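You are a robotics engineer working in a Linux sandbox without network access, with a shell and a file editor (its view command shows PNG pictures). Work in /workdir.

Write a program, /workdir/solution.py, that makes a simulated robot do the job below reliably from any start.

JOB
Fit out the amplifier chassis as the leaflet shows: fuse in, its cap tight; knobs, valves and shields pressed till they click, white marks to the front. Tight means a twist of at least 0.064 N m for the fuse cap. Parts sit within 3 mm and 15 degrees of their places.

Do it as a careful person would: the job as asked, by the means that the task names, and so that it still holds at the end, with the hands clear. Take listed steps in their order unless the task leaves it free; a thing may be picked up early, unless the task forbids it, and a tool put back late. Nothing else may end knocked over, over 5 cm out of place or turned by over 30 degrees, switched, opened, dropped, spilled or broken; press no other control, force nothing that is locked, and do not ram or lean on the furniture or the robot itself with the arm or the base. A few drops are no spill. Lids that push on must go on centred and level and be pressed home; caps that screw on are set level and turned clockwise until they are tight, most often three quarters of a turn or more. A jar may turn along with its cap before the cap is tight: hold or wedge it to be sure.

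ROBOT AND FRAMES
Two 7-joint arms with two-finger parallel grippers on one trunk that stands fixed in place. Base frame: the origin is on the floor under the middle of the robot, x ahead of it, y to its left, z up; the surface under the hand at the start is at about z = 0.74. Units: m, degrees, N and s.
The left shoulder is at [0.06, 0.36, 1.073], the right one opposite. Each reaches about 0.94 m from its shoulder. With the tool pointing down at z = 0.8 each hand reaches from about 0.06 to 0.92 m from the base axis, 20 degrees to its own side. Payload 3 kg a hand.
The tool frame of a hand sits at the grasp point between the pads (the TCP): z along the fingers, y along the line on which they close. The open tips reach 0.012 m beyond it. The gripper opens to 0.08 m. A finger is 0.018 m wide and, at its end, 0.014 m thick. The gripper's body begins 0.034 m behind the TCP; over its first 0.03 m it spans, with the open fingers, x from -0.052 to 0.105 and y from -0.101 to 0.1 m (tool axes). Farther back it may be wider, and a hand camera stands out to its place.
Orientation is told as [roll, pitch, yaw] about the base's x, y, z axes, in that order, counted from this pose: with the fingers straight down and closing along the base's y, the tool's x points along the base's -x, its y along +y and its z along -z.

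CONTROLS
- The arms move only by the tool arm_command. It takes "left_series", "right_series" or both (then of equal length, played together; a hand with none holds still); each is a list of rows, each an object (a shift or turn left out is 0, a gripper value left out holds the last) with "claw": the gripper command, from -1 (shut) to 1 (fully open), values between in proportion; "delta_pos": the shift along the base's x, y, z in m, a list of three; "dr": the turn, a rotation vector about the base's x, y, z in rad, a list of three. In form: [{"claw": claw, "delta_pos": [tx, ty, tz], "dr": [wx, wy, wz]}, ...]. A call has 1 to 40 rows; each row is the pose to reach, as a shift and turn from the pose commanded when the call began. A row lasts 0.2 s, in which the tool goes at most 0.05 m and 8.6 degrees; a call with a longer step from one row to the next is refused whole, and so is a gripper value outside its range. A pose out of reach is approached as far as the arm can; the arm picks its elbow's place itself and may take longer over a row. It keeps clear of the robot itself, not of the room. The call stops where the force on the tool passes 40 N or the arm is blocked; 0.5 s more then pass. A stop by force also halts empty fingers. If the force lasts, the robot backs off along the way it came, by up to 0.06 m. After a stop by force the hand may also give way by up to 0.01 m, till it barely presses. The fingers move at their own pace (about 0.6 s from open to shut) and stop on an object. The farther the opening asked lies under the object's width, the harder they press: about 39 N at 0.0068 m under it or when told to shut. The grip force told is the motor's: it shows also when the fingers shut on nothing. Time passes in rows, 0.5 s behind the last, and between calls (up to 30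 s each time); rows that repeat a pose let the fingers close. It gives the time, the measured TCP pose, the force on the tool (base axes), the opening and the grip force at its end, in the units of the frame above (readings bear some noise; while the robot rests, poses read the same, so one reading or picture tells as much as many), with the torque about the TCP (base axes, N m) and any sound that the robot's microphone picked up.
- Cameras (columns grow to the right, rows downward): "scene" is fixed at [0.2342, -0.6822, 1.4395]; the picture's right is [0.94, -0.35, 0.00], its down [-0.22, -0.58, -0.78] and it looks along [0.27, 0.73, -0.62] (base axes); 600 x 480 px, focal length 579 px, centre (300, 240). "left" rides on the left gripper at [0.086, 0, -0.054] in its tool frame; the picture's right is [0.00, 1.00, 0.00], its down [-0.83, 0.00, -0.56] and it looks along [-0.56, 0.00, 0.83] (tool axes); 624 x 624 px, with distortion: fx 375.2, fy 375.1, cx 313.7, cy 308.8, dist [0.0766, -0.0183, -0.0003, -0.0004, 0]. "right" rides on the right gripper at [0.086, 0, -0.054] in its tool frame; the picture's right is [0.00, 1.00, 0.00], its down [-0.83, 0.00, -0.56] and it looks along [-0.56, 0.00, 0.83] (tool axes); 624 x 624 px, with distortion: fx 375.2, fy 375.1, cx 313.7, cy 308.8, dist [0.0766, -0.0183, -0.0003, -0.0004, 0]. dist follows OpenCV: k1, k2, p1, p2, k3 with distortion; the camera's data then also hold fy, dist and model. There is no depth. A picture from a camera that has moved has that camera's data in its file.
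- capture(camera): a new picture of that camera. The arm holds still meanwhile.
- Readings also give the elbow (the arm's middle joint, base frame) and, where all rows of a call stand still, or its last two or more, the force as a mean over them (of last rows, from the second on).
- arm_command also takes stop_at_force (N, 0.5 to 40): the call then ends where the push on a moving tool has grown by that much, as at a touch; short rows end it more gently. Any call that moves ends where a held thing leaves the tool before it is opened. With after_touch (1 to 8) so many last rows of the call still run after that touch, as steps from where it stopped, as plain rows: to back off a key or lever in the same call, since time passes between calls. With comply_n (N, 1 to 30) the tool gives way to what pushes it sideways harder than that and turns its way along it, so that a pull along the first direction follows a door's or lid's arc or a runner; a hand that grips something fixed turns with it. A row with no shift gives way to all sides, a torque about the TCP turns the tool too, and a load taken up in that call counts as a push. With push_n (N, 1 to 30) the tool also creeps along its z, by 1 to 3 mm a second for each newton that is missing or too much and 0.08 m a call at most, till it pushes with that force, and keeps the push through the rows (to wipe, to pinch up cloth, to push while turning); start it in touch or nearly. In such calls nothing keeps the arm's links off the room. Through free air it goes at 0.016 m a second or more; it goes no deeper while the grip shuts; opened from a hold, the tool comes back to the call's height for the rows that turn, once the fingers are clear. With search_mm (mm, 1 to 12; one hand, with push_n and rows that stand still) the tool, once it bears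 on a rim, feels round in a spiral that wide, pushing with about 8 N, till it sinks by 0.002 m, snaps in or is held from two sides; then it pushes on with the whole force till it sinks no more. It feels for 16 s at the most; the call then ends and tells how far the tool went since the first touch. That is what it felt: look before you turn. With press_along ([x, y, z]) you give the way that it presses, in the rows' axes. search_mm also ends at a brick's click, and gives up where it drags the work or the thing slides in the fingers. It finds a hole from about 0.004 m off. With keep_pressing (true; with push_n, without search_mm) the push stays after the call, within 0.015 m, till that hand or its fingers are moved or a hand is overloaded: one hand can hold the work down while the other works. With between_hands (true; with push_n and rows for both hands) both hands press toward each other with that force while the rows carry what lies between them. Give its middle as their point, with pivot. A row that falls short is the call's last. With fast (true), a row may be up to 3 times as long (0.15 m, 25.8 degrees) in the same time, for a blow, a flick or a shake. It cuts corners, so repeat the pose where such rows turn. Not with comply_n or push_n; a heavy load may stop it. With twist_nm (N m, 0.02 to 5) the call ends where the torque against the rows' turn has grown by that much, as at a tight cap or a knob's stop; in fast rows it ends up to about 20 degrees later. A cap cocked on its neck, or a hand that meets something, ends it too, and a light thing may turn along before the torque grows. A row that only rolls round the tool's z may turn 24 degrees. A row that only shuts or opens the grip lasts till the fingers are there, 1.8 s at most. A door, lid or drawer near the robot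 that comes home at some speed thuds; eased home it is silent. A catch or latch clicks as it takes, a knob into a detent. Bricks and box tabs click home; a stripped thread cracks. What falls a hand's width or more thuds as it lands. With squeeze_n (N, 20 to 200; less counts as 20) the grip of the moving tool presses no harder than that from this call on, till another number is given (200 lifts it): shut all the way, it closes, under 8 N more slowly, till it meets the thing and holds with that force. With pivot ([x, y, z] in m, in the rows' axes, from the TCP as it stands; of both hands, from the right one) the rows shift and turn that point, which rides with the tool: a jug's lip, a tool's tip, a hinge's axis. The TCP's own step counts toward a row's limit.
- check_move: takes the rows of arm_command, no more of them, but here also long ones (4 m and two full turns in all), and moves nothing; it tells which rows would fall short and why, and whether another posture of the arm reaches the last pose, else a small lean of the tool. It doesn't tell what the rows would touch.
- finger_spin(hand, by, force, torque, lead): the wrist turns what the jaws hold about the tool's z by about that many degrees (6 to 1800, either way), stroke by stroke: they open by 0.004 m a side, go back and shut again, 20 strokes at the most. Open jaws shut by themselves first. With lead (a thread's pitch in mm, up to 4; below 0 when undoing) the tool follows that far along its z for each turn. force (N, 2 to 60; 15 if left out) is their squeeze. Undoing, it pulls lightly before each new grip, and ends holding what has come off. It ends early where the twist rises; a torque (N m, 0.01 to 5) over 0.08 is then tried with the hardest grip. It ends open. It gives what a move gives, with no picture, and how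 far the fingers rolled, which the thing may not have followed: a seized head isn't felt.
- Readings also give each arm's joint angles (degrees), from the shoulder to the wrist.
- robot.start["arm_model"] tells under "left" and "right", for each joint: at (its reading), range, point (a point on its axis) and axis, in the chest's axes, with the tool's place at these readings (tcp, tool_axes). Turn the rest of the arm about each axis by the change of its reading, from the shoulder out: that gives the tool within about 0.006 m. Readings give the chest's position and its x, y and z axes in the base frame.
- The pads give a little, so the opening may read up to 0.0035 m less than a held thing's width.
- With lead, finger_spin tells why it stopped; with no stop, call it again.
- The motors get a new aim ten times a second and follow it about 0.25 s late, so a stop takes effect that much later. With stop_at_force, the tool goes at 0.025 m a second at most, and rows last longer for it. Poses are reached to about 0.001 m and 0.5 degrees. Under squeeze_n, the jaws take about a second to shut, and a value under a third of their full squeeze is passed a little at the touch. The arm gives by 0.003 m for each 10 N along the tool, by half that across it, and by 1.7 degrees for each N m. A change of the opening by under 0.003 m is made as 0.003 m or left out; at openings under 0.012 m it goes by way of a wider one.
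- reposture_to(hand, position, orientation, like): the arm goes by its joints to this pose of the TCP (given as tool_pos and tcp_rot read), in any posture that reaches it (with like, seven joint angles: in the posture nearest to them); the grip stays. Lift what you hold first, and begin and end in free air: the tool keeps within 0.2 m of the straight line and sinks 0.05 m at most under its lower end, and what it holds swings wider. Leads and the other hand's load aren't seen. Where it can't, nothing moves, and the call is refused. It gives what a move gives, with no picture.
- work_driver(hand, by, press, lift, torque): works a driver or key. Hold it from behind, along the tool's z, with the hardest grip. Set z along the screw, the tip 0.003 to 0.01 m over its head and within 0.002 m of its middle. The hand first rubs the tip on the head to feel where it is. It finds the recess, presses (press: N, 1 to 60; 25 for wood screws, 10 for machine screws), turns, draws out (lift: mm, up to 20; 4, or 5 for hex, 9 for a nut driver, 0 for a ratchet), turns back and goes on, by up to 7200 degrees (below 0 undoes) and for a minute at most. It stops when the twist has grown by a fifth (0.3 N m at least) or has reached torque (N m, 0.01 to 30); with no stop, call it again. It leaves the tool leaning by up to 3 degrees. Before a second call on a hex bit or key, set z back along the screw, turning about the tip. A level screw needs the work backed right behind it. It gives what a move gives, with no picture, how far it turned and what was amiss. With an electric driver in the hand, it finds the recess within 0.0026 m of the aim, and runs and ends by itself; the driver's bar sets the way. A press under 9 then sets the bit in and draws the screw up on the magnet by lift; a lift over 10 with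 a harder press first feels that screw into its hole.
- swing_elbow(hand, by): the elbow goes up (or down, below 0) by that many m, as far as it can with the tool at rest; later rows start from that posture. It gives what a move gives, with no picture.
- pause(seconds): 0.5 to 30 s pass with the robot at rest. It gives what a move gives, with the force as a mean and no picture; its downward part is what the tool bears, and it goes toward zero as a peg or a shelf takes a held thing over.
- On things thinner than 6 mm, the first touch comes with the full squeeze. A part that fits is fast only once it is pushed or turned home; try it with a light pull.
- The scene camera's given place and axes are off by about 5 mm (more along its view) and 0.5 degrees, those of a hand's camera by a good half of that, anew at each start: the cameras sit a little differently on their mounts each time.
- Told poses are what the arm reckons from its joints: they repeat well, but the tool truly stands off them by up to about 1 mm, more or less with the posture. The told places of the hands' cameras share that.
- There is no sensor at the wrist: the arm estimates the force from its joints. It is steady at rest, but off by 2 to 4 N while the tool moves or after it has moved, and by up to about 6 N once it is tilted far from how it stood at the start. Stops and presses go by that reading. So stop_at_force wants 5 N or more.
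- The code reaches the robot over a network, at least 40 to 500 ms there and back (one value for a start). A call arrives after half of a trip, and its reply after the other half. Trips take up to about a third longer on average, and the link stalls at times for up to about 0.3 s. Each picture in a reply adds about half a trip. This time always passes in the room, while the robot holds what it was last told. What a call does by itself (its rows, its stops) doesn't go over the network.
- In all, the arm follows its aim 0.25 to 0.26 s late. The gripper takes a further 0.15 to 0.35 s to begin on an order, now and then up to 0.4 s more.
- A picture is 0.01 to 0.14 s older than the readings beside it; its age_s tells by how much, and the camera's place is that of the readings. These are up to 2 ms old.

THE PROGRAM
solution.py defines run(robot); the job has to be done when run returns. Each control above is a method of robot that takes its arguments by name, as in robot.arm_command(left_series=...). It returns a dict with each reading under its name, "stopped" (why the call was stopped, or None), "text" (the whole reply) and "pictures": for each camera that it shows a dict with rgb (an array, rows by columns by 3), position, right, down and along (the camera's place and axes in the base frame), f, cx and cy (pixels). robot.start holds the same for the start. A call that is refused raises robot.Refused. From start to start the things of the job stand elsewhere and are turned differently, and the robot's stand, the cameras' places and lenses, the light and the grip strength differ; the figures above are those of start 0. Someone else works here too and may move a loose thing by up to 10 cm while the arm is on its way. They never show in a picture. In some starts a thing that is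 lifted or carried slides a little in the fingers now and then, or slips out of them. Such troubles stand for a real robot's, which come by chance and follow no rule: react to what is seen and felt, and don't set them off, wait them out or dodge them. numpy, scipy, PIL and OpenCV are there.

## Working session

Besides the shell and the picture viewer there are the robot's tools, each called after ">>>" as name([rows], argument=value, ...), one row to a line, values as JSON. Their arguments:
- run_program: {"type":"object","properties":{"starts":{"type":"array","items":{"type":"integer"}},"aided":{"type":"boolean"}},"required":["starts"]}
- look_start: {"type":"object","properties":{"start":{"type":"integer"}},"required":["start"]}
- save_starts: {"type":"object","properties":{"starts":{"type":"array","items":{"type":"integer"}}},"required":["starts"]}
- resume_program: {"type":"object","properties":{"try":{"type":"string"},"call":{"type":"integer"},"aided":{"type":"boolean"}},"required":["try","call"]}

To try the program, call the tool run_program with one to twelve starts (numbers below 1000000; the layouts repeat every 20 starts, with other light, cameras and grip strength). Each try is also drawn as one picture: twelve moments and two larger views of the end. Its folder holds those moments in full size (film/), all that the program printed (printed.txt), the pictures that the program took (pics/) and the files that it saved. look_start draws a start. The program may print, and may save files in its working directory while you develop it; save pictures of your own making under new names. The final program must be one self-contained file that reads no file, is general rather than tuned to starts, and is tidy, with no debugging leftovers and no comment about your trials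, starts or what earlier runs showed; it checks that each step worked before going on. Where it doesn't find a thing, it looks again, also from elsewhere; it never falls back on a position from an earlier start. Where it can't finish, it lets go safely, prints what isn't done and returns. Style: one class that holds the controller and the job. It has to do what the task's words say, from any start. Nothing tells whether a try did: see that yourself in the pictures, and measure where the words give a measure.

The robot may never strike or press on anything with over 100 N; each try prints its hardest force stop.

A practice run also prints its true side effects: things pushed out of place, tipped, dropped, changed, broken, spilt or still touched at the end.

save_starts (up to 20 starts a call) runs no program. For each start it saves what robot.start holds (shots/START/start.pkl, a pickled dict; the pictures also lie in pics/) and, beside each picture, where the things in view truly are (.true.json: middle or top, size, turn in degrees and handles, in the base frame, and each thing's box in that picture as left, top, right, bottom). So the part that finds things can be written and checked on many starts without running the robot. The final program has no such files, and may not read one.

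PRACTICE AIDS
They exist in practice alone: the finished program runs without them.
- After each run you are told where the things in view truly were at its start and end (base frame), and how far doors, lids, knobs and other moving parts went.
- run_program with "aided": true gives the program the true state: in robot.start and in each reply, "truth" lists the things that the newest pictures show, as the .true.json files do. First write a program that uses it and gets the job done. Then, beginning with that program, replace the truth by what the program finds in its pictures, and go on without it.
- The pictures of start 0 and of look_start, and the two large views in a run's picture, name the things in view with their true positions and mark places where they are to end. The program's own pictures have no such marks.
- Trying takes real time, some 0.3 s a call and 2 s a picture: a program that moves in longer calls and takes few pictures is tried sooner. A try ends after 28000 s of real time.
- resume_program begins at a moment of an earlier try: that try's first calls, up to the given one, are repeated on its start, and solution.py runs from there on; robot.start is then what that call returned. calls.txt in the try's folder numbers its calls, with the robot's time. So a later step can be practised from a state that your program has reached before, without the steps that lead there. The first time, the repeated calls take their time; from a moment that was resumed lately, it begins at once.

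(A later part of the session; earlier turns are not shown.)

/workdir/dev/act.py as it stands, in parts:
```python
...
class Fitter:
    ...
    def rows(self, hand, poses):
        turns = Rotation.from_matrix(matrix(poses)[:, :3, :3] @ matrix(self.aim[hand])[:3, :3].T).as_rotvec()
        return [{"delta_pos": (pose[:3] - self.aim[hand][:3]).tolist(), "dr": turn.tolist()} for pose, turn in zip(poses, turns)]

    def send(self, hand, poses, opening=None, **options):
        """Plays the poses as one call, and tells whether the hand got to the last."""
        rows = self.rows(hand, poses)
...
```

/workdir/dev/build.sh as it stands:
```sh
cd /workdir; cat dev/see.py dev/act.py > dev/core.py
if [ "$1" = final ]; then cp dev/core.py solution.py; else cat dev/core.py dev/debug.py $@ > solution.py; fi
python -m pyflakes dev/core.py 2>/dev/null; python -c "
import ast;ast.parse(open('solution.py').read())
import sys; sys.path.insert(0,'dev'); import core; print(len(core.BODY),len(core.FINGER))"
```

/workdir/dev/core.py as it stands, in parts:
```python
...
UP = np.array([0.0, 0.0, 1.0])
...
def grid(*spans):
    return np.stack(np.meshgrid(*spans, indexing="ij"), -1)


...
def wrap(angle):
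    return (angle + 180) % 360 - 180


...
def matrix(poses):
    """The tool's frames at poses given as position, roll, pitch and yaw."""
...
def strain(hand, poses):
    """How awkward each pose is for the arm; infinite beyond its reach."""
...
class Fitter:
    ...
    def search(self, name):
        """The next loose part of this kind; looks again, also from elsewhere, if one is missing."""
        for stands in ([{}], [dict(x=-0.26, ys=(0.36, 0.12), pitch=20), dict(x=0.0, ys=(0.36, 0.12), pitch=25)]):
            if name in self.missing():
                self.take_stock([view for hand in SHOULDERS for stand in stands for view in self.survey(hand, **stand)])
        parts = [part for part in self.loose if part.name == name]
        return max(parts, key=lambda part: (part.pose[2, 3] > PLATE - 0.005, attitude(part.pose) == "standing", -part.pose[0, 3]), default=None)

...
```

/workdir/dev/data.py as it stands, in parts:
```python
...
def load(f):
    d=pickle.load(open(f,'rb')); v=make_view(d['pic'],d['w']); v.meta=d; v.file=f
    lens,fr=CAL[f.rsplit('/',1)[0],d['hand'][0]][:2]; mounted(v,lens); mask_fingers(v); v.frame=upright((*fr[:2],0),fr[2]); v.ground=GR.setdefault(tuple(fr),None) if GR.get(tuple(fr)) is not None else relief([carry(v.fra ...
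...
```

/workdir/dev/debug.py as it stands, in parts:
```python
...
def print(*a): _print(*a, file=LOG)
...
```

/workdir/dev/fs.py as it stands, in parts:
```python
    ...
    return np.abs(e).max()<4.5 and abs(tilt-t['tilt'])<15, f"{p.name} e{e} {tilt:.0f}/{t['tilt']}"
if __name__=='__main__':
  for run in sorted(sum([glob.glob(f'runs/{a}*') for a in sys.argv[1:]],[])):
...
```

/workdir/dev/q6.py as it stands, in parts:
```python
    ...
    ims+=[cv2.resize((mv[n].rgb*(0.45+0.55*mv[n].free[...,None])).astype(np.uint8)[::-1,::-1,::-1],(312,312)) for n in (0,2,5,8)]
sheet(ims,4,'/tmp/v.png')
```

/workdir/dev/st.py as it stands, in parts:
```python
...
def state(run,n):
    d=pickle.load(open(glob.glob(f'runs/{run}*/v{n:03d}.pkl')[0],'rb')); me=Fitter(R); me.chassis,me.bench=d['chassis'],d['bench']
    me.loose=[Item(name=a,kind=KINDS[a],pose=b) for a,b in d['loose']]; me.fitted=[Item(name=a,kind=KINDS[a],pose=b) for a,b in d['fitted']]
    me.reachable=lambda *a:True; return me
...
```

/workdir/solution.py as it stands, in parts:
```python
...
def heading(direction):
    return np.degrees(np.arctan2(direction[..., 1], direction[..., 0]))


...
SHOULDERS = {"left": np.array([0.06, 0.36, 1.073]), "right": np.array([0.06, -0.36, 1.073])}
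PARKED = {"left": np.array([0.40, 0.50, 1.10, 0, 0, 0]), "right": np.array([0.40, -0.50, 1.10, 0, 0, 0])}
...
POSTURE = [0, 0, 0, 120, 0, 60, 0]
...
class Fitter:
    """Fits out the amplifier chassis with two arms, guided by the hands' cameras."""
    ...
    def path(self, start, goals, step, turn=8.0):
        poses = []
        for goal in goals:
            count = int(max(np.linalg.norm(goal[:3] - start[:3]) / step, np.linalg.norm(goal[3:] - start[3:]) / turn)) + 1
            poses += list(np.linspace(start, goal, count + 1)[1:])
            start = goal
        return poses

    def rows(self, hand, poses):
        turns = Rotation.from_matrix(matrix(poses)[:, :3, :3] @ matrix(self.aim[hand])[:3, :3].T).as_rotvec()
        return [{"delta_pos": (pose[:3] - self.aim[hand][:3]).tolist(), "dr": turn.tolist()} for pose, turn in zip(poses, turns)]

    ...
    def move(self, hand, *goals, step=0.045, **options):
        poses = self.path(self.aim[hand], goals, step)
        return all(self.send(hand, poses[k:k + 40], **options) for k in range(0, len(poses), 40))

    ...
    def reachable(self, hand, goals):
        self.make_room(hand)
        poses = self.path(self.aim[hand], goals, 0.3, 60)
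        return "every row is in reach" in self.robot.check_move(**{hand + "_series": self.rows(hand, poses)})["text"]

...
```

>>> resume_program(try="040_start276", call=400)

```text
start 276: the program ran to its end; ended at 739 s after 13 calls; force stops 0; side effects: none; picture: runs/041_start276/film.png
truly, at the start (base frame, m): long fuse middle [0.365, -0.385, 0.765], turned -90.0 degrees; black pointer knob middle [0.35, 0.01, 0.757], turned -90.0 degrees; black pointer knob middle [0.35, -0.16, 0.757], turned -55.0 degrees; black pointer knob middle [0.35, -0.047, 0.757], turned -120.0 degrees; red pointer knob middle [0.364, -0.12, 0.757], turned -96.0 degrees; small valve middle [0.36, 0.145, 0.779], turned -90.0 degrees; valve shield middle [0.364, 0.234, 0.764], turned -40.0 degrees; small valve middle [0.42, 0.145, 0.779], turned -120.0 degrees; valve shield middle [0.42, 0.22, 0.779], turned -90.0 degrees; small valve middle [0.48, 0.145, 0.779], turned -75.0 degrees; valve shield middle [0.48, 0.22, 0.779], turned -90.0 degrees; power valve middle [0.505, -0.308, 0.8], turned -70.0 degrees; power valve middle [0.435, -0.308, 0.8], turned -90.0 degrees; rectifier valve middle [0.365, -0.308, 0.792], turned -125.0 degrees; fuse cap middle [0.278, -0.301, 0.75], turned -95.0 degrees; amplifier chassis middle [0.49, -0.08, 0.806], turned -90.0 degrees
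truly, at the end (base frame, m): small valve middle [0.484, 0.03, 0.83], turned -90.0 degrees; valve shield middle [0.484, -0.025, 0.832], turned -90.0 degrees; power valve middle [0.505, -0.308, 0.8], turned -70.0 degrees; power valve middle [0.435, -0.308, 0.8], turned -90.0 degrees; rectifier valve middle [0.365, -0.308, 0.792], turned -125.0 degrees; address label middle [0.463, 0.59, 0.815], turned -90.0 degrees; label feeder middle [0.506, 0.59, 0.777], turned -90.0 degrees
.6    -60.    ] 7 left hand would fall short: row 5, 6, 7 (row 5: joint 6, 7 at its end (1 is at the shoulder); short by 0.02 m and 12.0 degrees; another posture of the arm reaches the last pose)
[ 0.3286  0.1126  0.803   0.     54.6    40.    ] 8 left hand would fall short: row 5, 6, 7, 8 (row 5: joint 6, 7 at its end (1 is at the shoulder); short by 0.005 m and 4.0 degrees; another posture of the arm reaches the last pose)
[ 3.283e-01 -8.430e-02  8.030e-01  0.000e+00  5.460e+01 -1.200e+02] 7 left hand would fall short: row 5, 6, 7 (row 5: the arm can't take that pose from this posture; short by 0.114 m and 39.0 degrees; another posture of the arm reaches the last pose)
[ 3.809e-01 -5.020e-02  8.030e-01  0.000e+00  5.460e+01 -1.800e+02] 8 left hand would fall short: row 6, 7, 8 (row 6: joint 5, 6 at its end (1 is at the shoulder); short by 0.089 m and 48.0 degrees; another posture of the arm reaches the last pose)
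[ 0.3286  0.1126  0.803   0.     54.6     0.    ] 7 left hand would fall short: row 5, 6, 7 (row 5: joint 6, 7 at its end (1 is at the shoulder); short by 0.025 m and 17.0 degrees; another posture of the arm reaches the last pose)
[-129.3, 67.1, 126.4, 142.1, -47.7, 91.6, 21.1]
[-22.8, -33.4, 0.3, 146.6, 0.2, 67.0, -22.6]
[  0.3274   0.1057   0.803    0.      54.6    -60.    ] 7 left hand would fall short: row 2, 3, 4, 5 (row 2: joint 4 at its end (1 is at the shoulder); short by 0.126 m and 22.0 degrees; another posture of the arm reaches the last pose)
[ 0.3286  0.1126  0.803   0.     54.6    40.    ] 8 left hand would fall short: row 2, 3, 4, 5 (row 2: joint 4 at its end (1 is at the shoulder); short by 0.126 m and 22.0 degrees; another posture of the arm reaches the last pose)
[ 3.283e-01 -8.430e-02  8.030e-01  0.000e+00  5.460e+01 -1.200e+02] 7 left hand would fall short: row 2, 3, 4, 5 (row 2: joint 4 at its end (1 is at the shoulder); short by 0.126 m and 22.0 degrees; another posture of the arm reaches the last pose)
[ 3.809e-01 -5.020e-02  8.030e-01  0.000e+00  5.460e+01 -1.800e+02] 8 left hand would fall short: row 2, 3, 4, 5, 7 (row 2: joint 4 at its end (1 is at the shoulder); short by 0.126 m and 22.0 degrees; another posture of the arm reaches the last pose)
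[ 0.3286  0.1126  0.803   0.     54.6     0.    ] 7 left hand would fall short: row 2, 3, 4, 5 (row 2: joint 4 at its end (1 is at the shoulder); short by 0.126 m and 22.0 degrees; another posture of the arm reaches the last pose)
[-60.3, -87.6, 68.9, 173.7, 90.2, 88.0, -84.9]
```

```bash
cd /workdir; cat > dev/probe2.py <<'E'


import pickle
def run(robot):
    me = Fitter(robot); rng = np.random.default_rng(1); out = []
    for hand in SHOULDERS:
        me.move(hand, PARKED[hand])
        me.state = robot.reposture_to(hand=hand, position=PARKED[hand][:3].tolist(), orientation=[0, 0, 0], like=POSTURE); print(me.state[hand + "_joint angles"])
    for k in range(1600):
        hand = ("left", "right")[k % 4 == 0]; side = 1 if hand == "left" else -1
        pose = np.array([rng.uniform(.28, .72), side * rng.uniform(-.3, .5), rng.uniform(.765, .87), 0, rng.choice([-57, -50, -35, -20, -10, 0, 0, 15, 35, 55]), rng.uniform(-260, 260)])
        if abs(side * (pose[5] - heading(pose[:3] - SHOULDERS[hand])) + 45) > 195: continue
        high = pose.copy(); high[2] = max(pose[2] + 0.1, 0.92)
        poses = me.path(me.aim[hand], [high, pose], 0.15, 30)
        out.append((hand, pose, len(poses), robot.check_move(**{hand + "_series": me.rows(hand, poses)})["text"]))
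    moved = []
    for k in range(120):
        hand = "left"
        pose = np.array([rng.uniform(.3, .6), rng.uniform(-.2, .45), 1.0, 0, rng.choice([-57, -50, -35, -20, -10, 0, 0, 15, 35, 55]), rng.uniform(-220, 110)])
        if not me.reachable.__func__(Item(make_room=lambda h: 0, path=me.path, aim=me.aim, robot=robot, rows=me.rows), hand, [pose]): continue
        ok = me.move(hand, pose); j = me.state["left_joint angles"]
        back = me.move(hand, PARKED[hand]); j2 = me.state["left_joint angles"]
        try:
            me.state = robot.reposture_to(hand=hand, position=PARKED[hand][:3].tolist(), orientation=[0, 0, 0], like=POSTURE); me.aim[hand] = PARKED[hand].copy(); re = me.state["left_joint angles"]
        except robot.Refused as e: re = str(e); print(re)
        moved.append((pose, ok, j, back, j2, re))
    pickle.dump((out, moved, robot.start["arm_model"]), open("reach.pkl", "wb")); print(len(out), len(moved))
E
sh dev/build.sh final >/dev/null; cat dev/probe2.py >> solution.py
```

```text
(no output)
```

>>> run_program(starts=[276], aided=true)

```text
start 276: the program ran to its end; ended at 947 s after 1586 calls; force stops 0; side effects: none; picture: runs/042_start276/film.png
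truly, at the start (base frame, m): long fuse middle [0.365, -0.385, 0.765], turned -90.0 degrees; black pointer knob middle [0.35, 0.01, 0.757], turned -90.0 degrees; black pointer knob middle [0.35, -0.16, 0.757], turned -55.0 degrees; black pointer knob middle [0.35, -0.047, 0.757], turned -120.0 degrees; red pointer knob middle [0.364, -0.12, 0.757], turned -96.0 degrees; small valve middle [0.36, 0.145, 0.779], turned -90.0 degrees; valve shield middle [0.364, 0.234, 0.764], turned -40.0 degrees; small valve middle [0.42, 0.145, 0.779], turned -120.0 degrees; valve shield middle [0.42, 0.22, 0.779], turned -90.0 degrees; small valve middle [0.48, 0.145, 0.779], turned -75.0 degrees; valve shield middle [0.48, 0.22, 0.779], turned -90.0 degrees; power valve middle [0.505, -0.308, 0.8], turned -70.0 degrees; power valve middle [0.435, -0.308, 0.8], turned -90.0 degrees; rectifier valve middle [0.365, -0.308, 0.792], turned -125.0 degrees; fuse cap middle [0.278, -0.301, 0.75], turned -95.0 degrees; amplifier chassis middle [0.49, -0.08, 0.806], turned -90.0 degrees
truly, at the end (base frame, m): long fuse middle [0.365, -0.385, 0.765], turned -90.0 degrees; black pointer knob middle [0.35, 0.01, 0.757], turned -90.0 degrees; black pointer knob middle [0.35, -0.16, 0.757], turned -55.0 degrees; black pointer knob middle [0.35, -0.047, 0.757], turned -120.0 degrees; red pointer knob middle [0.364, -0.12, 0.757], turned -96.0 degrees; small valve middle [0.36, 0.145, 0.779], turned -90.0 degrees; valve shield middle [0.364, 0.234, 0.764], turned -40.0 degrees; valve shield middle [0.42, 0.22, 0.779], turned -90.0 degrees; small valve middle [0.48, 0.145, 0.779], turned -75.0 degrees; valve shield middle [0.48, 0.22, 0.779], turned -90.0 degrees; power valve middle [0.505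, -0.308, 0.8], turned -70.0 degrees; power valve middle [0.435, -0.308, 0.8], turned -90.0 degrees; rectifier valve middle [0.365, -0.308, 0.792], turned -125.0 degrees; fuse cap middle [0.278, -0.301, 0.75], turned -95.0 degrees; address label middle [0.463, 0.59, 0.815], turned -90.0 degrees; label feeder middle [0.506, 0.59, 0.777], turned -90.0 degrees
[-22.7, -33.4, 0.3, 146.6, 0.2, 66.9, -22.6]
[-22.7, -33.5, 0.3, 146.5, 0.2, 66.9, -22.5]
1147 105
```

```bash
cd /workdir; cat > dev/ik.py <<'E'
import pickle,sys,re,collections
sys.path.insert(0,'dev')
from core import *
np.set_printoptions(precision=0,suppress=True,linewidth=200)
out,moved,model=pickle.load(open('runs/042_start276/reach.pkl','rb'))
def joints(hand,poses):
    tool=matrix(poses); along=tool[...,:3,2]
    flange=poses[...,:3]-0.207*along-SHOULDERS[hand]; fore=flange
    unit=lambda v:v/np.linalg.norm(v,axis=-1,keepdims=True); dot=lambda a,b:(a*b).sum(-1,keepdims=True)
    for _ in range(4):
        out=unit(fore-dot(fore,along)*along)
        wrist=flange-0.088*out; span=np.linalg.norm(wrist,axis=-1,keepdims=True)
        dip=np.arccos(np.clip((span**2+0.3928**2-0.3266**2)/(2*span*0.3928),-1,1))-0.2116
        hinge=unit(np.cross(UP,wrist)); fore=unit(wrist)*np.cos(dip)+np.cross(hinge,unit(wrist))*np.sin(dip)
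    j6=np.degrees(np.arccos(dot(fore,along)))[...,0]
    j5=np.degrees(np.arctan2(dot(along,hinge),dot(along,np.cross(hinge,fore))))[...,0]
    j7=np.degrees(np.arctan2(dot(out,tool[...,:3,1]),-dot(out,tool[...,:3,0])))[...,0]
    return np.stack([span[...,0]*1000,j5,j6,j7],-1)
if __name__=="__main__":
    for pose,ok,j,back,j2,re_ in moved[:70]:
        print(pose*(1000,1000,1000,1,1,1),joints('left',pose),np.array(j),back,np.array(j2)[[0,2,4]])
    print(collections.Counter(re.sub(r'[-\d.]+ m|[\d.]+ deg|row [\d, ]+','',o[3])[-130:] for o in out).most_common(14))
    print(model['right']['range'])
E
python dev/ik.py
```

```text
[ 478.  282. 1000.    0.  -10.   -9.] [324.   0.  60.  -2.] [ -7. -21.  19. 154.  10.  36.  -5.] True [-22.  -0.   0.]
[ 488.  -23. 1000.    0.  -10.   28.] [493.  10.  73. -76.] [-11.  14.  57. 120. -27.  53.  90.] True [-24.   2.   1.]
[ 370.   13. 1000.    0.  -10.  103.] [ 435.    5.   84. -154.] [-41. -51.  81. 130.  44.  77. 117.] True [-32.   8.   5.]
[ 571.  -39. 1000.    0.  -57.   74.] [ 658.   49.  118. -115.] [-87. -67. 109.  75.   6.  90. 104.] True [-24.   1.   1.]
[ 484.  202. 1000.    0.  -57. -108.] [407. -52.  91. 121.] [  47.    1.  -46.  136.   56.   78. -138.] True [-21.  -1.  -1.]
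[ 466.  438. 1000.    0.   55.  -28.] [508.  25. 124.  30.] [-12.  13.  14. 116. -24. 103. -19.] True [-23.   1.   1.]
[ 376.  244. 1000.    0.   55.  -48.] [453.  17. 125.  19.] [ -1.   3.  31. 129. -16. 102. -12.] True [-23.   0.   0.]
[ 488.   -4. 1000.    0.   55.  -82.] [642.  34. 133.  42.] [ 28.  41.  32.  78. -41. 119. -21.] True [-23.   1.   0.]
[ 519.  283. 1000.    0.  -20.  -54.] [349. -18.  56.  58.] [  9. -13.  -2. 149.  26.  33. -67.] True [-21.  -1.  -0.]
[ 502.  213. 1000.    0.    0.  -78.] [401.   0.  73.  59.] [  6.  -9.  12. 140.   2.  49. -61.] True [-22.  -0.  -0.]
[ 307.   -3. 1000.    0.  -10.   17.] [366.  10.  70. -80.] [ -9. -34.  67. 145.  28.  51.  54.] True [-22.  -1.   0.]
[ 378.  -60. 1000.    0.   35.   91.] [ 367.  -35.   41. -116.] [ -5.  -9.  57. 141.  66.  30.  88.] True [-22.   0.   0.]
[ 496.  -30. 1000.    0.   55. -103.] [616.  43. 119.  55.] [ 30.  38.  35.  86. -53. 110. -33.] True [-23.   1.   1.]
[ 483.  369. 1000.    0.  -57. -107.] [443. -43. 107. 132.] [  30.    8.  -51.  129.   46.   93. -148.] True [-22.  -1.  -0.]
[ 481.  391. 1000.    0.  -50.   61.] [ 292.   58.   60. -103.] [-59. -52.  75. 162.   3.  20.  74.] True [-20.  -2.  -1.]
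[ 493.  192. 1000.    0.   55.   16.] [559. -26. 127. -32.] [-10.  22.  23. 105.  18. 103.  28.] True [-22.   0.   0.]
[ 423.  287. 1000.    0.    0.   88.] [312.   0.  74. -99.] [-27. -33.  39. 155.  25.  54.  80.] True [-22.  -0.   0.]
[ 515. -192. 1000.    0.  -57.   14.] [578.  60.  70. -96.] [-64. -65. 106. 101.   8.  36.  75.] True [-21.  -2.  -1.]
[ 474.  201. 1000.    0.  -10. -179.] [416.  -3.  84. 160.] [  28.   -8.   -8.  137.    3.   60. -161.] True [-22.  -1.  -0.]
[ 377.  364. 1000.    0.  -20. -197.] [ 338.    5.   96. -166.] [  30.  -27.  -28.  151.  -16.   74. -182.] True [-22.  -0.  -0.]
[ 465.  153. 1000.    0.   55.   70.] [392. -53.  86. -62.] [-11.  -2.  20. 138.  58.  73.  45.] True [-22.  -0.   0.]
[ 523. -126. 1000.    0.   15.   32.] [611. -14.  90. -74.] [12. 33. 38. 91. -5. 66. 81.] True [-24.   2.   1.]
[ 443.  -32. 1000.    0.   55.   44.] [500. -51.  93. -63.] [ -2.  17.  35. 117.  46.  72.  52.] True [-22.  -0.   0.]
[ 446.  343. 1000.    0.   15.   52.] [363. -11.  84. -46.] [-21. -18.  18. 146.  19.  62.  38.] True [-22.   0.   0.]
[ 532.  243. 1000.    0.  -10.  -54.] [391.  -7.  63.  45.] [  3.  -8.   9. 141.  12.  40. -50.] True [-22.  -0.   0.]
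[ 441.   50. 1000.    0.    0. -119.] [425.   0.  74.  80.] [ 21.  -4.  18. 135.   2.  49. -82.] True [-21.  -1.  -0.]
[ 572.  111. 1000.    0.  -50.   84.] [ 571.   41.  107. -123.] [-83. -53. 106. 103.   3.  77. 107.] True [-23.   1.   1.]
[ 547.  106. 1000.    0.  -10. -110.] [476. -10.  75.  89.] [ 14.   5.  11. 124.  12.  51. -92.] True [-22.  -1.  -0.]
[ 477.  425. 1000.    0.   55. -143.] [249.  70.  24.  78.] [ -17.  -23.    8.  161. -111.   22.  -48.] True [-24.   2.   1.]
[ 550.   42. 1000.    0.  -10.   57.] [515.  10.  78. -95.] [-14.  17.  52. 115. -28.  58. 110.] True [-25.   2.   1.]
[ 392.   59. 1000.    0.  -20.  -73.] [321. -14.  51.  42.] [ 29. -18.  13. 154.  30.  30. -55.] True [-22.  -0.   0.]
[ 440.  176. 1000.    0.   55.  -53.] [536.  19. 129.  22.] [  6.  19.  30. 110. -21. 108.  -9.] True [-23.   1.   0.]
[ 404. -143. 1000.    0.    0.  -67.] [538.   0.  79.  11.] [ 17.  19.  42. 110. -15.  57.  -1.] True [-23.   1.   0.]
[ 591.  -54. 1000.    0.  -10.  -52.] [564.  -3.  70.  16.] [ 11.  23.  29. 104. -12.  47.  -7.] True [-24.   1.   1.]
[ 594.  332. 1000.    0.  -10.  -42.] [437.  -7.  65.  44.] [ -6.  -0.   8. 132.  10.  41. -48.] True [-22.  -1.  -0.]
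[ 440.  432. 1000.    0.  -35.   69.] [273.  38.  61. -89.] [-50. -42.  55. 164.   1.  30.  69.] True [-20.  -2.  -1.]
[ 539.  337. 1000.    0.   55.  104.] [385. -57.  76. -67.] [-22.  -2.   9. 139.  65.  65.  49.] True [-23.   0.   0.]
[ 537. -151. 1000.    0.   55.   78.] [540. -60.  58. -87.] [  5.  29.  40. 107.  56.  37.  72.] True [-22.  -0.   0.]
[ 555.  178. 1000.    0.  -57.   55.] [ 435.   59.   79. -113.] [-63. -59.  93. 135.   3.  39.  87.] True [-20.  -2.  -1.]
[ 583.  157. 1000.    0.   35.  -60.] [597.  19. 115.  35.] [  8.  26.  24.  94. -26.  94. -22.] True [-23.   1.   0.]
[ 411.   57. 1000.    0.   35. -143.] [384.  37.  73.  76.] [ 15. -10.  35. 142. -39.  51. -66.] True [-23.   0.   0.]
[ 356.  -93. 1000.    0.  -35.  -82.] [368. -29.  32.  48.] [ 49.  -3.  11. 142.  58.  15. -75.] True [-21.  -1.  -0.]
[ 537.  -56. 1000.    0.    0.   87.] [ 561.    0.   81. -128.] [ 74.  22. -36. 104.  15.  58. 119.] True [ 45. -52. -43.]
[ 587.   72. 1000.    0.  -57.  -61.] [414. -73.  30.  96.] [  45.    6.  -19.  130.  105.   31. -127.] True [-22.  -1.  -0.]
[ 512.  280. 1000.    0.   35.   -9.] [526.  -1. 115.  -1.] [ -8.  12.  18. 113.  -2.  91.   3.] True [-23.   0.   0.]
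[ 460.   -6. 1000.    0.    0. -147.] [473.   0.  75. 105.] [  25.    4.   18.  125.   -2.   52. -104.] True [-21.  -1.  -0.]
[ 537.  199. 1000.    0.  -10. -134.] [454.  -9.  80. 121.] [  17.   -0.   -1.  129.   10.   57. -125.] True [-22.  -1.  -0.]
[ 597.  208. 1000.    0.    0. -220.] [ 489.    0.   76. -156.] [  19.    6.   -3.  122.    0.   52. -204.] True [-21.  -1.  -1.]
[ 487.  -82. 1000.    0.    0.  -85.] [544.   0.  80.  39.] [ 16.  18.  32. 109. -12.  57. -32.] True [-23.   1.   1.]
[ 312. -174. 1000.    0.  -20.  -65.] [447.  -0.  49.   1.] [ 12.   8.  52. 130. -14.  26.  10.] True [-25.   2.   2.]
[ 483.  194. 1000.    0.  -50. -163.] [536. -24. 122. 149.] [  32.   17.  -22.  110.   25.  102. -161.] True [-21.  -1.  -1.]
[ 463.  276. 1000.    0.  -35.   67.] [ 339.   36.   75. -106.] [-45. -43.  70. 152.   6.  44.  83.] True [-22.  -1.  -0.]
[ 543.  390. 1000.    0.   15. -151.] [367.   8.  55. 148.] [   7.  -10.   -9.  146.  -16.   32. -141.] True [-22.  -1.  -0.]
[ 459.  -66. 1000.    0.   55.  -72.] [694.  27. 148.  33.] [ 37.  54.  31.  55. -35. 131. -12.] True [-24.   2.   1.]
[ 528.  353. 1000.    0.  -57.  -30.] [293. -77.  25. 106.] [ 76. -53. -76. 163.  36. -23. -87.] True [-27.   4.   2.]
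[ 479.  416. 1000.    0.  -10. -125.] [387.  -7.  81. 137.] [  10.  -13.  -20.  142.    4.   57. -136.] True [-22.  -0.  -0.]
[ 523.  377. 1000.    0.  -10.  -21.] [363.  -5.  61.  26.] [ -8. -13.   6. 147.   8.  37. -30.] True [-22.  -0.   0.]
[ 419.  396. 1000.    0.    0.  106.] [ 303.    0.   74. -100.] [-36. -32.  31. 157.  20.  53.  84.] True [-22.  -0.  -0.]
[ 459. -190. 1000.    0.   15.   -7.] [647. -11. 102. -45.] [ 23.  40.  40.  79. -13.  79.  54.] True [-24.   1.   1.]
[ 556. -195. 1000.    0.  -10. -105.] [649.  -9.  85.  59.] [ 25.  40.  29.  78. -11.  61. -52.] True [-23.   1.   1.]
[ 412.  184. 1000.    0.   55.   16.] [483. -27. 121. -31.] [ -9.   9.  23. 122.  22.  98.  25.] True [-23.   0.   0.]
[ 483.   80. 1000.    0.  -35.  -67.] [346. -34.  38.  61.] [ 40.  -8.  -5. 146.  58.  21. -84.] True [-20.  -2.  -1.]
[ 305.  -76. 1000.    0.  -35. -113.] [366. -39.  53.  81.] [  56.   -7.   -0.  143.   54.   36. -100.] True [-21.  -1.  -1.]
[ 403.  131. 1000.    0.   55.   13.] [493. -29. 120. -35.] [ -5.  12.  26. 120.  24.  97.  28.] True [-22.  -0.   0.]
[ 584. -117. 1000.    0.  -57. -109.] [576. -60.  72.  98.] [  32.   30.   -1.   96.   68.   62. -117.] True [-21.  -1.  -1.]
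[ 327.   27. 1000.    0.    0.   -5.] [364.   0.  73. -47.] [ -0. -24.  51. 146.  23.  52.  29.] True [-22.  -1.  -0.]
[ 356.  185. 1000.    0.  -20.  -99.] [266. -21.  70.  86.] [ 31. -34.  -8. 164.  21.  46. -89.] True [-22.  -1.  -0.]
[ 510.  304. 1000.    0.   55.  -58.] [522.  33. 120.  39.] [  0.  17.  22. 112. -34. 102. -25.] True [-24.   1.   1.]
[ 587.  -52. 1000.    0.    0.  108.] [ 597.    0.   85. -146.] [ 91.  51. -72.  92.  50.  75. 119.] True [ 117. -146.   23.]
[ 371.  217. 1000.    0.   15.  -49.] [340.   5.  90.  21.] [  4. -24.  23. 151.   3.  66. -27.] True [-23.   0.   0.]
[('every row is in reach', 825), ('fall short: (: joint 2, 7 at its end (1 is at the shoulder); short by  and rees; another posture of the arm reaches the last pose)', 86), ('ld fall short: (: joint 7 at its end (1 is at the shoulder); short by  and rees; another posture of the arm reaches the last pose)', 53), ('left hand would fall short: (: the arm is stretched; short by  and rees; no clear posture reaches the last pose from here)', 42), ('ld fall short: (: joint 7 at its end (1 is at the shoulder); short by  and rees; no clear posture reaches the last pose from here)', 21), ('fall short: (: joint 2, 4 at its end (1 is at the shoulder); short by  and rees; another posture of the arm reaches the last pose)', 20), ("nd would fall short: (: the arm would meet the robot's body; short by  and rees; another posture of the arm reaches the last pose)", 16), ('right hand would fall short: (: the arm is stretched; short by  and rees; no clear posture reaches the last pose from here)', 9), (' hand would fall short: (: the arm would meet the other arm; short by  and rees; another posture of the arm reaches the last pose)', 9), ('ld fall short: (: joint 4 at its end (1 is at the shoulder);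 short by  and rees; another posture of the arm reaches the last pose)', 7), ('no clear posture reaches the last pose from here; it does with the tool turned by [-23.0, -19.0, 0.0] degrees about the base axes)', 2), ('fall short: (: joint 2, 7 at its end (1 is at the shoulder); short by  and rees; no clear posture reaches the last pose from here)', 2), ('fall short: (: joint 4, 7 at its end (1 is at the shoulder); short by  and rees; another posture of the arm reaches the last pose)', 1), (' no clear posture reaches the last pose from here; it does with the tool turned by [-6.0, -29.0, 0.0] degrees about the base axes)', 1)]
[[-164.0, 164.0], [-99.0, 99.0], [-164.0, 164.0], [6.0, 174.0], [-164.0, 164.0], [-33.0, 179.0], [-209.0, 119.0]]
```

```bash
cd /workdir; sed -i 's/-1,1))-0.2116/-1,1))+0.2116/' dev/ik.py; cat > dev/ik2.py <<'E'
from ik import *
import matplotlib; matplotlib.use('Agg'); import matplotlib.pyplot as P
rows=[]
for hand,pose,n,text in out:
    s=1 if hand=='left' else -1
    high=pose.copy(); high[2]=max(pose[2]+0.1,0.92)
    j=joints(hand,pose); jh=joints(hand,high)
    why=0 if 'every row' in text else 1 if 'stretched' in text else 2 if re.search(r'joint [\d, ]*7',text) else 3 if re.search(r'joint [\d, ]*4',text) else 4 if 'body' in text else 5 if 'other arm' in text else 6
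    arm=pose[:3]-0.207*matrix(pose)[:3,2]-SHOULDERS[hand]
    j7=-j[3]; ref=pose[5]-heading(arm); j7=ref+wrap(j7-ref)
    rows.append((why,*j[:3],j7,jh[0],strain(hand,pose),s,pose[4],ref,*pose[:2]))
R=np.array(rows); C=np.array(['0.7','b','r','g','m','c','k'])[R[:,0].astype(int)]
f,a=P.subplots(2,3,figsize=(18,11))
for k,s in enumerate((1,-1)):
    m=R[:,7]==s
    a[k,0].scatter(R[m,4],R[m,5],c=C[m],s=12); a[k,0].set(xlabel='j7',ylabel='span high'); a[k,0].grid()
    a[k,1].scatter(R[m,9],R[m,1],c=C[m],s=12); a[k,1].set(xlabel='ref',ylabel='span'); a[k,1].grid()
    a[k,2].scatter(R[m,10],R[m,11],c=C[m],s=12); a[k,2].set(xlabel='x',ylabel='y'); a[k,2].grid()
P.tight_layout(); P.savefig('/tmp/v.png',dpi=80)
fin=np.isfinite(R[:,6]); print(fin.sum(),(R[fin,0]>0).sum(),np.bincount(R[fin,0].astype(int)),(R[~fin,0]==0).sum())
E
cd /workdir; PYTHONDONTWRITEBYTECODE=1 python dev/ik2.py
```

```text
Traceback (most recent call last):
  File "/workdir/dev/ik2.py", line 2, in <module>
    import matplotlib; matplotlib.use('Agg'); import matplotlib.pyplot as P
    ^^^^^^^^^^^^^^^^^
ModuleNotFoundError: No module named 'matplotlib'
```

```bash
cd /workdir; python - <<'E'
s=open('dev/ik2.py').read()
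s=s.replace("import matplotlib; matplotlib.use('Agg'); import matplotlib.pyplot as P\n","")
s=s[:s.index("R=np.array(rows)")]+'''R=np.array(rows); COL=[(190,190,190),(255,0,0),(0,0,255),(0,160,0),(255,0,255),(200,200,0),(0,0,0)]
def plot(x,y,w,xr,yr,xs,ys,name):
    im=np.full((450,520,3),255,np.uint8); X=lambda v:int((v-xr[0])/(xr[1]-xr[0])*519); Y=lambda v:int(449-(v-yr[0])/(yr[1]-yr[0])*449)
    for v in np.arange(np.ceil(xr[0]/xs)*xs,xr[1],xs): cv2.line(im,(X(v),0),(X(v),449),(230,230,230)); cv2.putText(im,f'{v:.0f}',(X(v),445),0,.35,(0,0,0))
    for v in np.arange(np.ceil(yr[0]/ys)*ys,yr[1],ys): cv2.line(im,(0,Y(v)),(519,Y(v)),(230,230,230)); cv2.putText(im,f'{v:.0f}',(0,Y(v)),0,.35,(0,0,0))
    for a,b,c in zip(x,y,w): cv2.circle(im,(X(a),Y(b)),2,COL[int(c)],-1)
    cv2.putText(im,name,(200,15),0,.5,(0,0,0)); return im
ims=[]
for s in (1,-1):
    r=R[R[:,7]==s]
    ims.append(np.hstack([plot(r[:,4],r[:,5],r[:,0],(-280,220),(50,900),50,100,'j7/span high'),plot(r[:,9],r[:,1],r[:,0],(-280,260),(50,900),50,100,'ref/span'),plot(r[:,10]*1000,r[:,11]*1000,r[:,0],(250,750),(-550,550),100,100,'x/y')]))
cv2.imwrite('/tmp/v.png',np.vstack(ims))
fin=np.isfinite(R[:,6]); print(fin.sum(),(R[fin,0]>0).sum(),np.bincount(R[fin,0].astype(int)),(R[~fin,0]==0).sum())
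'''
open('dev/ik2.py','w').write(s)
E
python dev/ik2.py
```

```text
871 160 [711   0 111  28  12   6   3] 114
```

View /tmp/v.png

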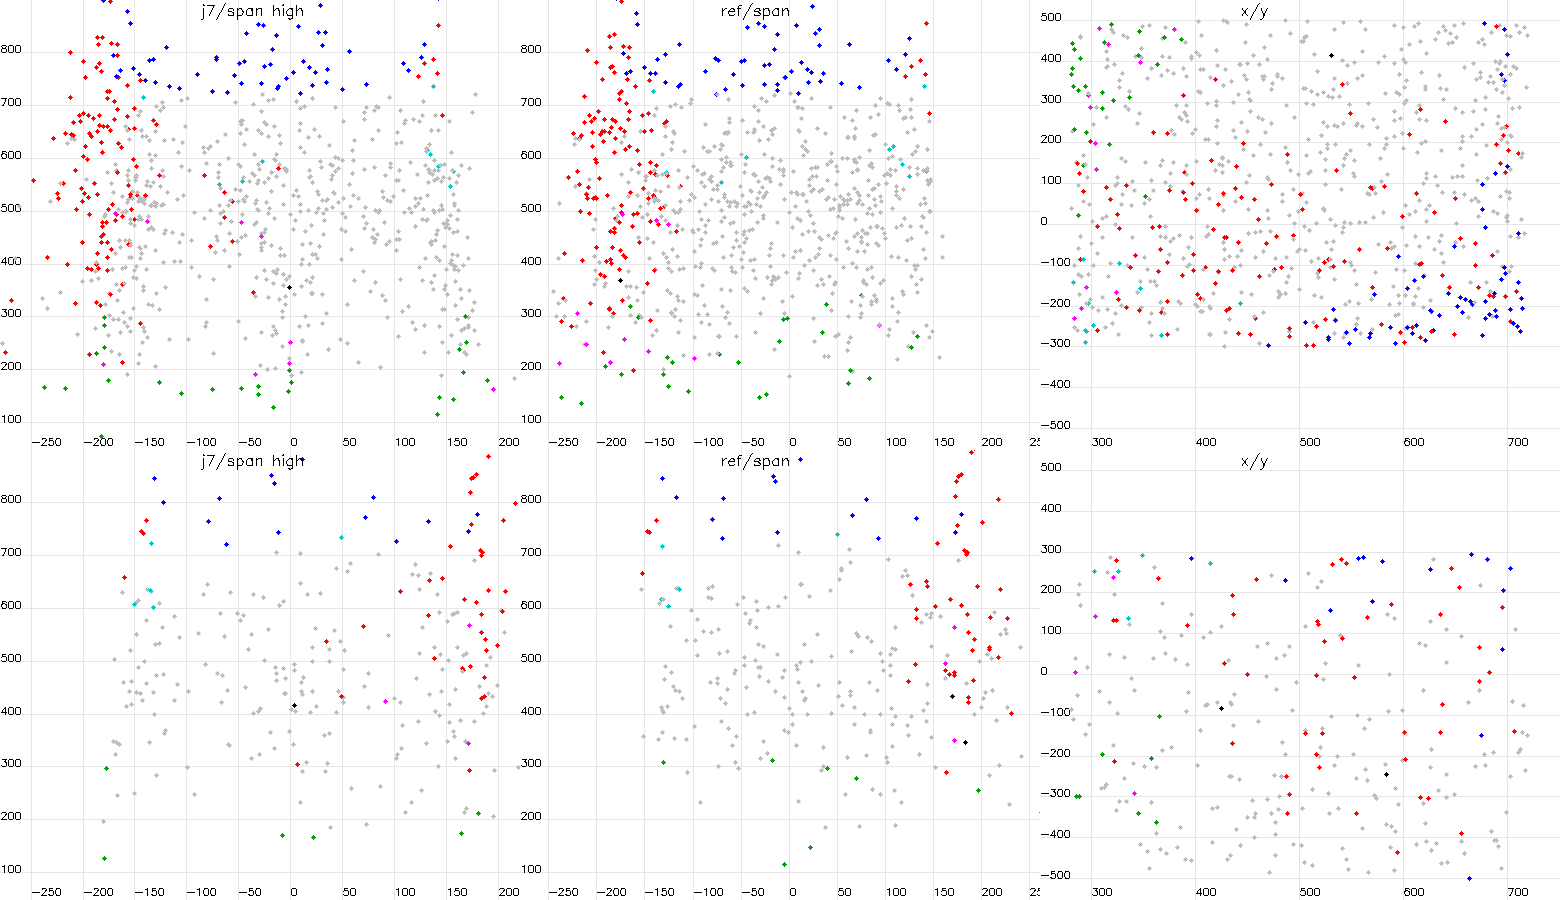

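```bash
cd /workdir; cat > dev/ik3.py <<'E'
from ik import *
n=0
for hand,pose,k,text in out:
    if hand=='left' and re.search(r'joint [\d, ]*7',text) and np.isfinite(strain(hand,pose)):
        n+=1
        if n<30: print(pose*(1000,1000,1000,1,1,1),joints(hand,pose),k,text[28:120])
print([int(p[5]) for h,p,k,t in out if h=='left' and 'every' in t and p[5]<-170])
E
python dev/ik3.py
```

```text
[ 402. -171.  867.    0.  -10. -200.] [574.  -7.  54. 149.] 8 row 7, 8 (row 7: joint 7 at its end (1 is at the shoulder); short by 0.017 m and 58.0 degree
[ 314.   91.  787.    0.    0. -191.] [293.   0.   8. 144.] 8 row 7, 8 (row 7: joint 2, 7 at its end (1 is at the shoulder); short by 0.009 m and 42.0 deg
[ 544.  -92.  793.    0.   15. -209.] [536.  13.  15. 154.] 8 row 7, 8 (row 7: joint 7 at its end (1 is at the shoulder); short by 0.008 m and 31.0 degree
[ 669.  -47.  767.    0.    0. -228.] [ 652.    0.   47. -166.] 10 row 7, 8, 9, 10 (row 7: joint 7 at its end (1 is at the shoulder); short by 0.008 m and 35.0
[ 398.  -73.  852.    0.  -20. -194.] [524. -14.  57. 154.] 8 row 7, 8 (row 7: joint 2, 7 at its end (1 is at the shoulder); short by 0.014 m and 50.0 deg
[ 367. -217.  806.    0.    0. -189.] [568.   0.  38. 127.] 8 row 7, 8 (row 7: joint 7 at its end (1 is at the shoulder); short by 0.023 m and 73.0 degree
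[ 638. -126.  817.    0.  -10. -209.] [705.  -2.  74. 170.] 8 row 7, 8 (row 7: joint 7 at its end (1 is at the shoulder); short by 0.015 m and 49.0 degree
[ 430. -212.  812.    0.   35. -203.] [569.  70.  19.  63.] 8 row 7, 8 (row 7: joint 7 at its end (1 is at the shoulder); short by 0.013 m and 42.0 degree
[ 456.   60.  862.    0.    0. -223.] [ 409.    0.   29. -174.] 9 row 7, 8, 9 (row 7: joint 2, 7 at its end (1 is at the shoulder); short by 0.005 m and 25.0 
[ 488.  171.  858.    0.    0. -220.] [ 380.    0.   27. -164.] 9 row 7, 8 (row 7: joint 2, 7 at its end (1 is at the shoulder); short by 0.003 m and 16.0 deg
[ 365.   -6.  767.    0.    0. -235.] [ 401.    0.   15. -175.] 10 row 7, 8, 9, 10 (row 7: joint 7 at its end (1 is at the shoulder); short by 0.005 m and 28.0
[ 388. -126.  800.    0.  -10. -195.] [530. -10.  42. 148.] 8 row 7, 8 (row 7: joint 7 at its end (1 is at the shoulder); short by 0.016 m and 57.0 degree
[ 536.  133.  809.    0.  -57. -227.] [ 646.   14.  103. -168.] 9 row 7, 8, 9 (row 7: joint 2, 7 at its end (1 is at the shoulder); short by 0.002 m and 9.0 d
[ 427.   75.  869.    0.    0. -230.] [ 377.    0.   28. -168.] 9 row 7, 8 (row 7: joint 2, 7 at its end (1 is at the shoulder); short by 0.005 m and 18.0 deg
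[ 289.  -85.  805.    0.  -35. -187.] [506. -29.  60. 153.] 8 row 7, 8 (row 7: joint 2, 7 at its end (1 is at the shoulder); short by 0.017 m and 59.0 deg
[ 438.   89.  866.    0.   35. -185.] [387. 100.  16.  36.] 8 row 7 (row 7: joint 7 at its end (1 is at the shoulder); short by 0.006 m and 29.0 degrees; 
[ 478.  -28.  867.    0.  -57. -205.] [688. -12. 116. 167.] 9 row 8, 9 (row 8: joint 2, 7 at its end (1 is at the shoulder); short by 0.007 m and 32.0 deg
[ 389.  127.  856.    0.    0. -223.] [ 316.    0.   22. -173.] 9 row 7, 8, 9 (row 7: joint 2, 7 at its end (1 is at the shoulder); short by 0.005 m and 20.0 
[ 375.   83.  851.    0.    0. -215.] [332.   0.  23. 173.] 9 row 7, 8, 9 (row 7: joint 2, 7 at its end (1 is at the shoulder); short by 0.007 m and 33.0 
[ 398. -112.  867.    0.   35. -199.] [475.  79.  19.  56.] 8 row 7, 8 (row 7: joint 7 at its end (1 is at the shoulder); short by 0.011 m and 40.0 degree
[ 292.   81.  774.    0.  -35. -220.] [416.  -6.  54. 177.] 9 row 7, 8, 9 (row 7: joint 2, 7 at its end (1 is at the shoulder); short by 0.005 m and 25.0 
[ 582.   92.  799.    0.  -35. -236.] [ 622.   14.   78. -162.] 9 row 7, 8, 9 (row 7: joint 2, 7 at its end (1 is at the shoulder); short by 0.003 m and 11.0 
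[ 513. -297.  779.    0.   15. -236.] [ 670.   -0.   33. -180.] 9 row 7, 8, 9 (row 7: joint 7 at its end (1 is at the shoulder); short by 0.015 m and 48.0 deg
[ 503.   37.  834.    0.  -10. -211.] [498.  -1.  45. 176.] 9 row 7, 8, 9 (row 7: joint 2, 7 at its end (1 is at the shoulder); short by 0.009 m and 37.0 
[ 327.  -10.  784.    0.  -35. -206.] [496. -15.  62. 167.] 8 row 7, 8 (row 7: joint 2, 7 at its end (1 is at the shoulder); short by 0.009 m and 32.0 deg
[ 333. -204.  852.    0.   35. -202.] [510.  73.  24.  64.] 8 row 7, 8 (row 7: joint 7 at its end (1 is at the shoulder); short by 0.016 m and 50.0 degree
[ 630.   29.  786.    0.  -10. -212.] [ 612.    0.   53. -179.] 9 row 7, 8, 9 (row 7: joint 2, 7 at its end (1 is at the shoulder); short by 0.009 m and 40.0 
[ 525. -233.  814.    0.   55. -242.] [ 633. -139.   12.  -20.] 10 row 7, 8 (row 7: joint 7 at its end (1 is at the shoulder); short by 0.008 m and 33.0 degree
[ 435. -113.  775.    0.    0. -252.] [ 524.    0.   29. -160.] 10 row 7, 8, 9 (row 7: joint 2, 7 at its end (1 is at the shoulder); short by 0.009 m and 37.0 
[-216, -236, -182, -176, -188, -206, -204, -206, -177, -222, -177, -176, -178, -255, -231, -176, -192, -222, -234, -171, -172, -171, -196, -179, -222, -170, -211, -204, -184, -175, -179, -179, -170, -217, -238, -173, -255, -238, -179, -175, -253, -173, -197, -214, -185, -229, -220, -196, -172, -209, -174, -222, -173, -172, -177]
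```

```bash
cd /workdir; python - <<'E'
s=open('dev/act.py').read()
old='''        turns = Rotation.from_matrix(matrix(poses)[:, :3, :3] @ matrix(self.aim[hand])[:3, :3].T).as_rotvec()
'''
new='''        turns = Rotation.from_matrix(matrix(poses)[:, :3, :3] @ matrix(self.aim[hand])[:3, :3].T).as_rotvec()
        for last, turn in zip(turns, turns[1:]):
            if np.linalg.norm(turn - last) > np.pi:  # the turn goes on beyond a half
                turn *= 1 - 2 * np.pi / np.linalg.norm(turn)
'''
assert old in s; open('dev/act.py','w').write(s.replace(old,new))
s=open('dev/probe2.py').read()
s=s.replace("range(1600)","range(3000)").replace("for k in range(120):","for k in range(150):").replace("rng.uniform(.3, .6), rng.uniform(-.2, .45), 1.0, 0, rng.choice([-57, -50, -35, -20, -10, 0, 0, 15, 35, 55])","rng.uniform(.3, .5), rng.uniform(-.2, .45), 0.96, 0, rng.choice([-57, -35, 35, 55])")
open('dev/probe2.py','w').write(s)
E
sh dev/build.sh final >/dev/null; cat dev/probe2.py >> solution.py
```

```text
(no output)
```

>>> run_program(starts=[277], aided=true)

```text
start 277: the program ran to its end; ended at 1481 s after 2712 calls; force stops 0; side effects: none; picture: runs/043_start277/film.png
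truly, at the start (base frame, m): long fuse middle [0.515, -0.235, 0.765], turned -90.0 degrees; black pointer knob middle [0.481, 0.163, 0.757], turned -92.0 degrees; black pointer knob middle [0.5, -0.01, 0.757], turned -55.0 degrees; black pointer knob middle [0.493, 0.114, 0.757], turned -164.0 degrees; red pointer knob middle [0.5, 0.046, 0.757], turned -80.0 degrees; small valve middle [0.51, 0.295, 0.779], turned -90.0 degrees; valve shield middle [0.51, 0.37, 0.779], turned -90.0 degrees; small valve middle [0.57, 0.295, 0.779], turned -120.0 degrees; valve shield middle [0.567, 0.388, 0.764], turned 113.0 degrees; small valve middle [0.63, 0.295, 0.779], turned -75.0 degrees; valve shield middle [0.63, 0.37, 0.779], turned -90.0 degrees; power valve middle [0.655, -0.158, 0.8], turned -70.0 degrees; power valve middle [0.585, -0.158, 0.8], turned -90.0 degrees; rectifier valve middle [0.515, -0.158, 0.792], turned -125.0 degrees; fuse cap middle [0.649, -0.271, 0.761], turned -166.0 degrees; amplifier chassis middle [0.64, 0.07, 0.806], turned -90.0 degrees
truly, at the end (base frame, m): long fuse middle [0.515, -0.235, 0.765], turned -90.0 degrees; black pointer knob middle [0.481, 0.163, 0.757], turned -92.0 degrees; black pointer knob middle [0.5, -0.01, 0.757], turned -55.0 degrees; black pointer knob middle [0.493, 0.114, 0.757], turned -164.0 degrees; red pointer knob middle [0.5, 0.046, 0.757], turned -80.0 degrees; small valve middle [0.51, 0.295, 0.779], turned -90.0 degrees; valve shield middle [0.51, 0.37, 0.779], turned -90.0 degrees; small valve middle [0.57, 0.295, 0.779], turned -120.0 degrees; valve shield middle [0.567, 0.388, 0.764], turned 113.0 degrees; small valve middle [0.63, 0.295, 0.779], turned -75.0 degrees; valve shield middle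 [0.63, 0.37, 0.779], turned -90.0 degrees; power valve middle [0.655, -0.158, 0.8], turned -70.0 degrees; power valve middle [0.585, -0.158, 0.8], turned -90.0 degrees; rectifier valve middle [0.515, -0.158, 0.792], turned -125.0 degrees; fuse cap middle [0.649, -0.271, 0.761], turned -166.0 degrees; address label middle [0.613, 0.74, 0.815], turned -90.0 degrees
[-22.2, -33.6, 0.0, 146.7, -0.1, 66.9, -22.3]
[-22.7, -33.5, 0.2, 146.7, 0.1, 66.8, -22.6]
2165 131
```

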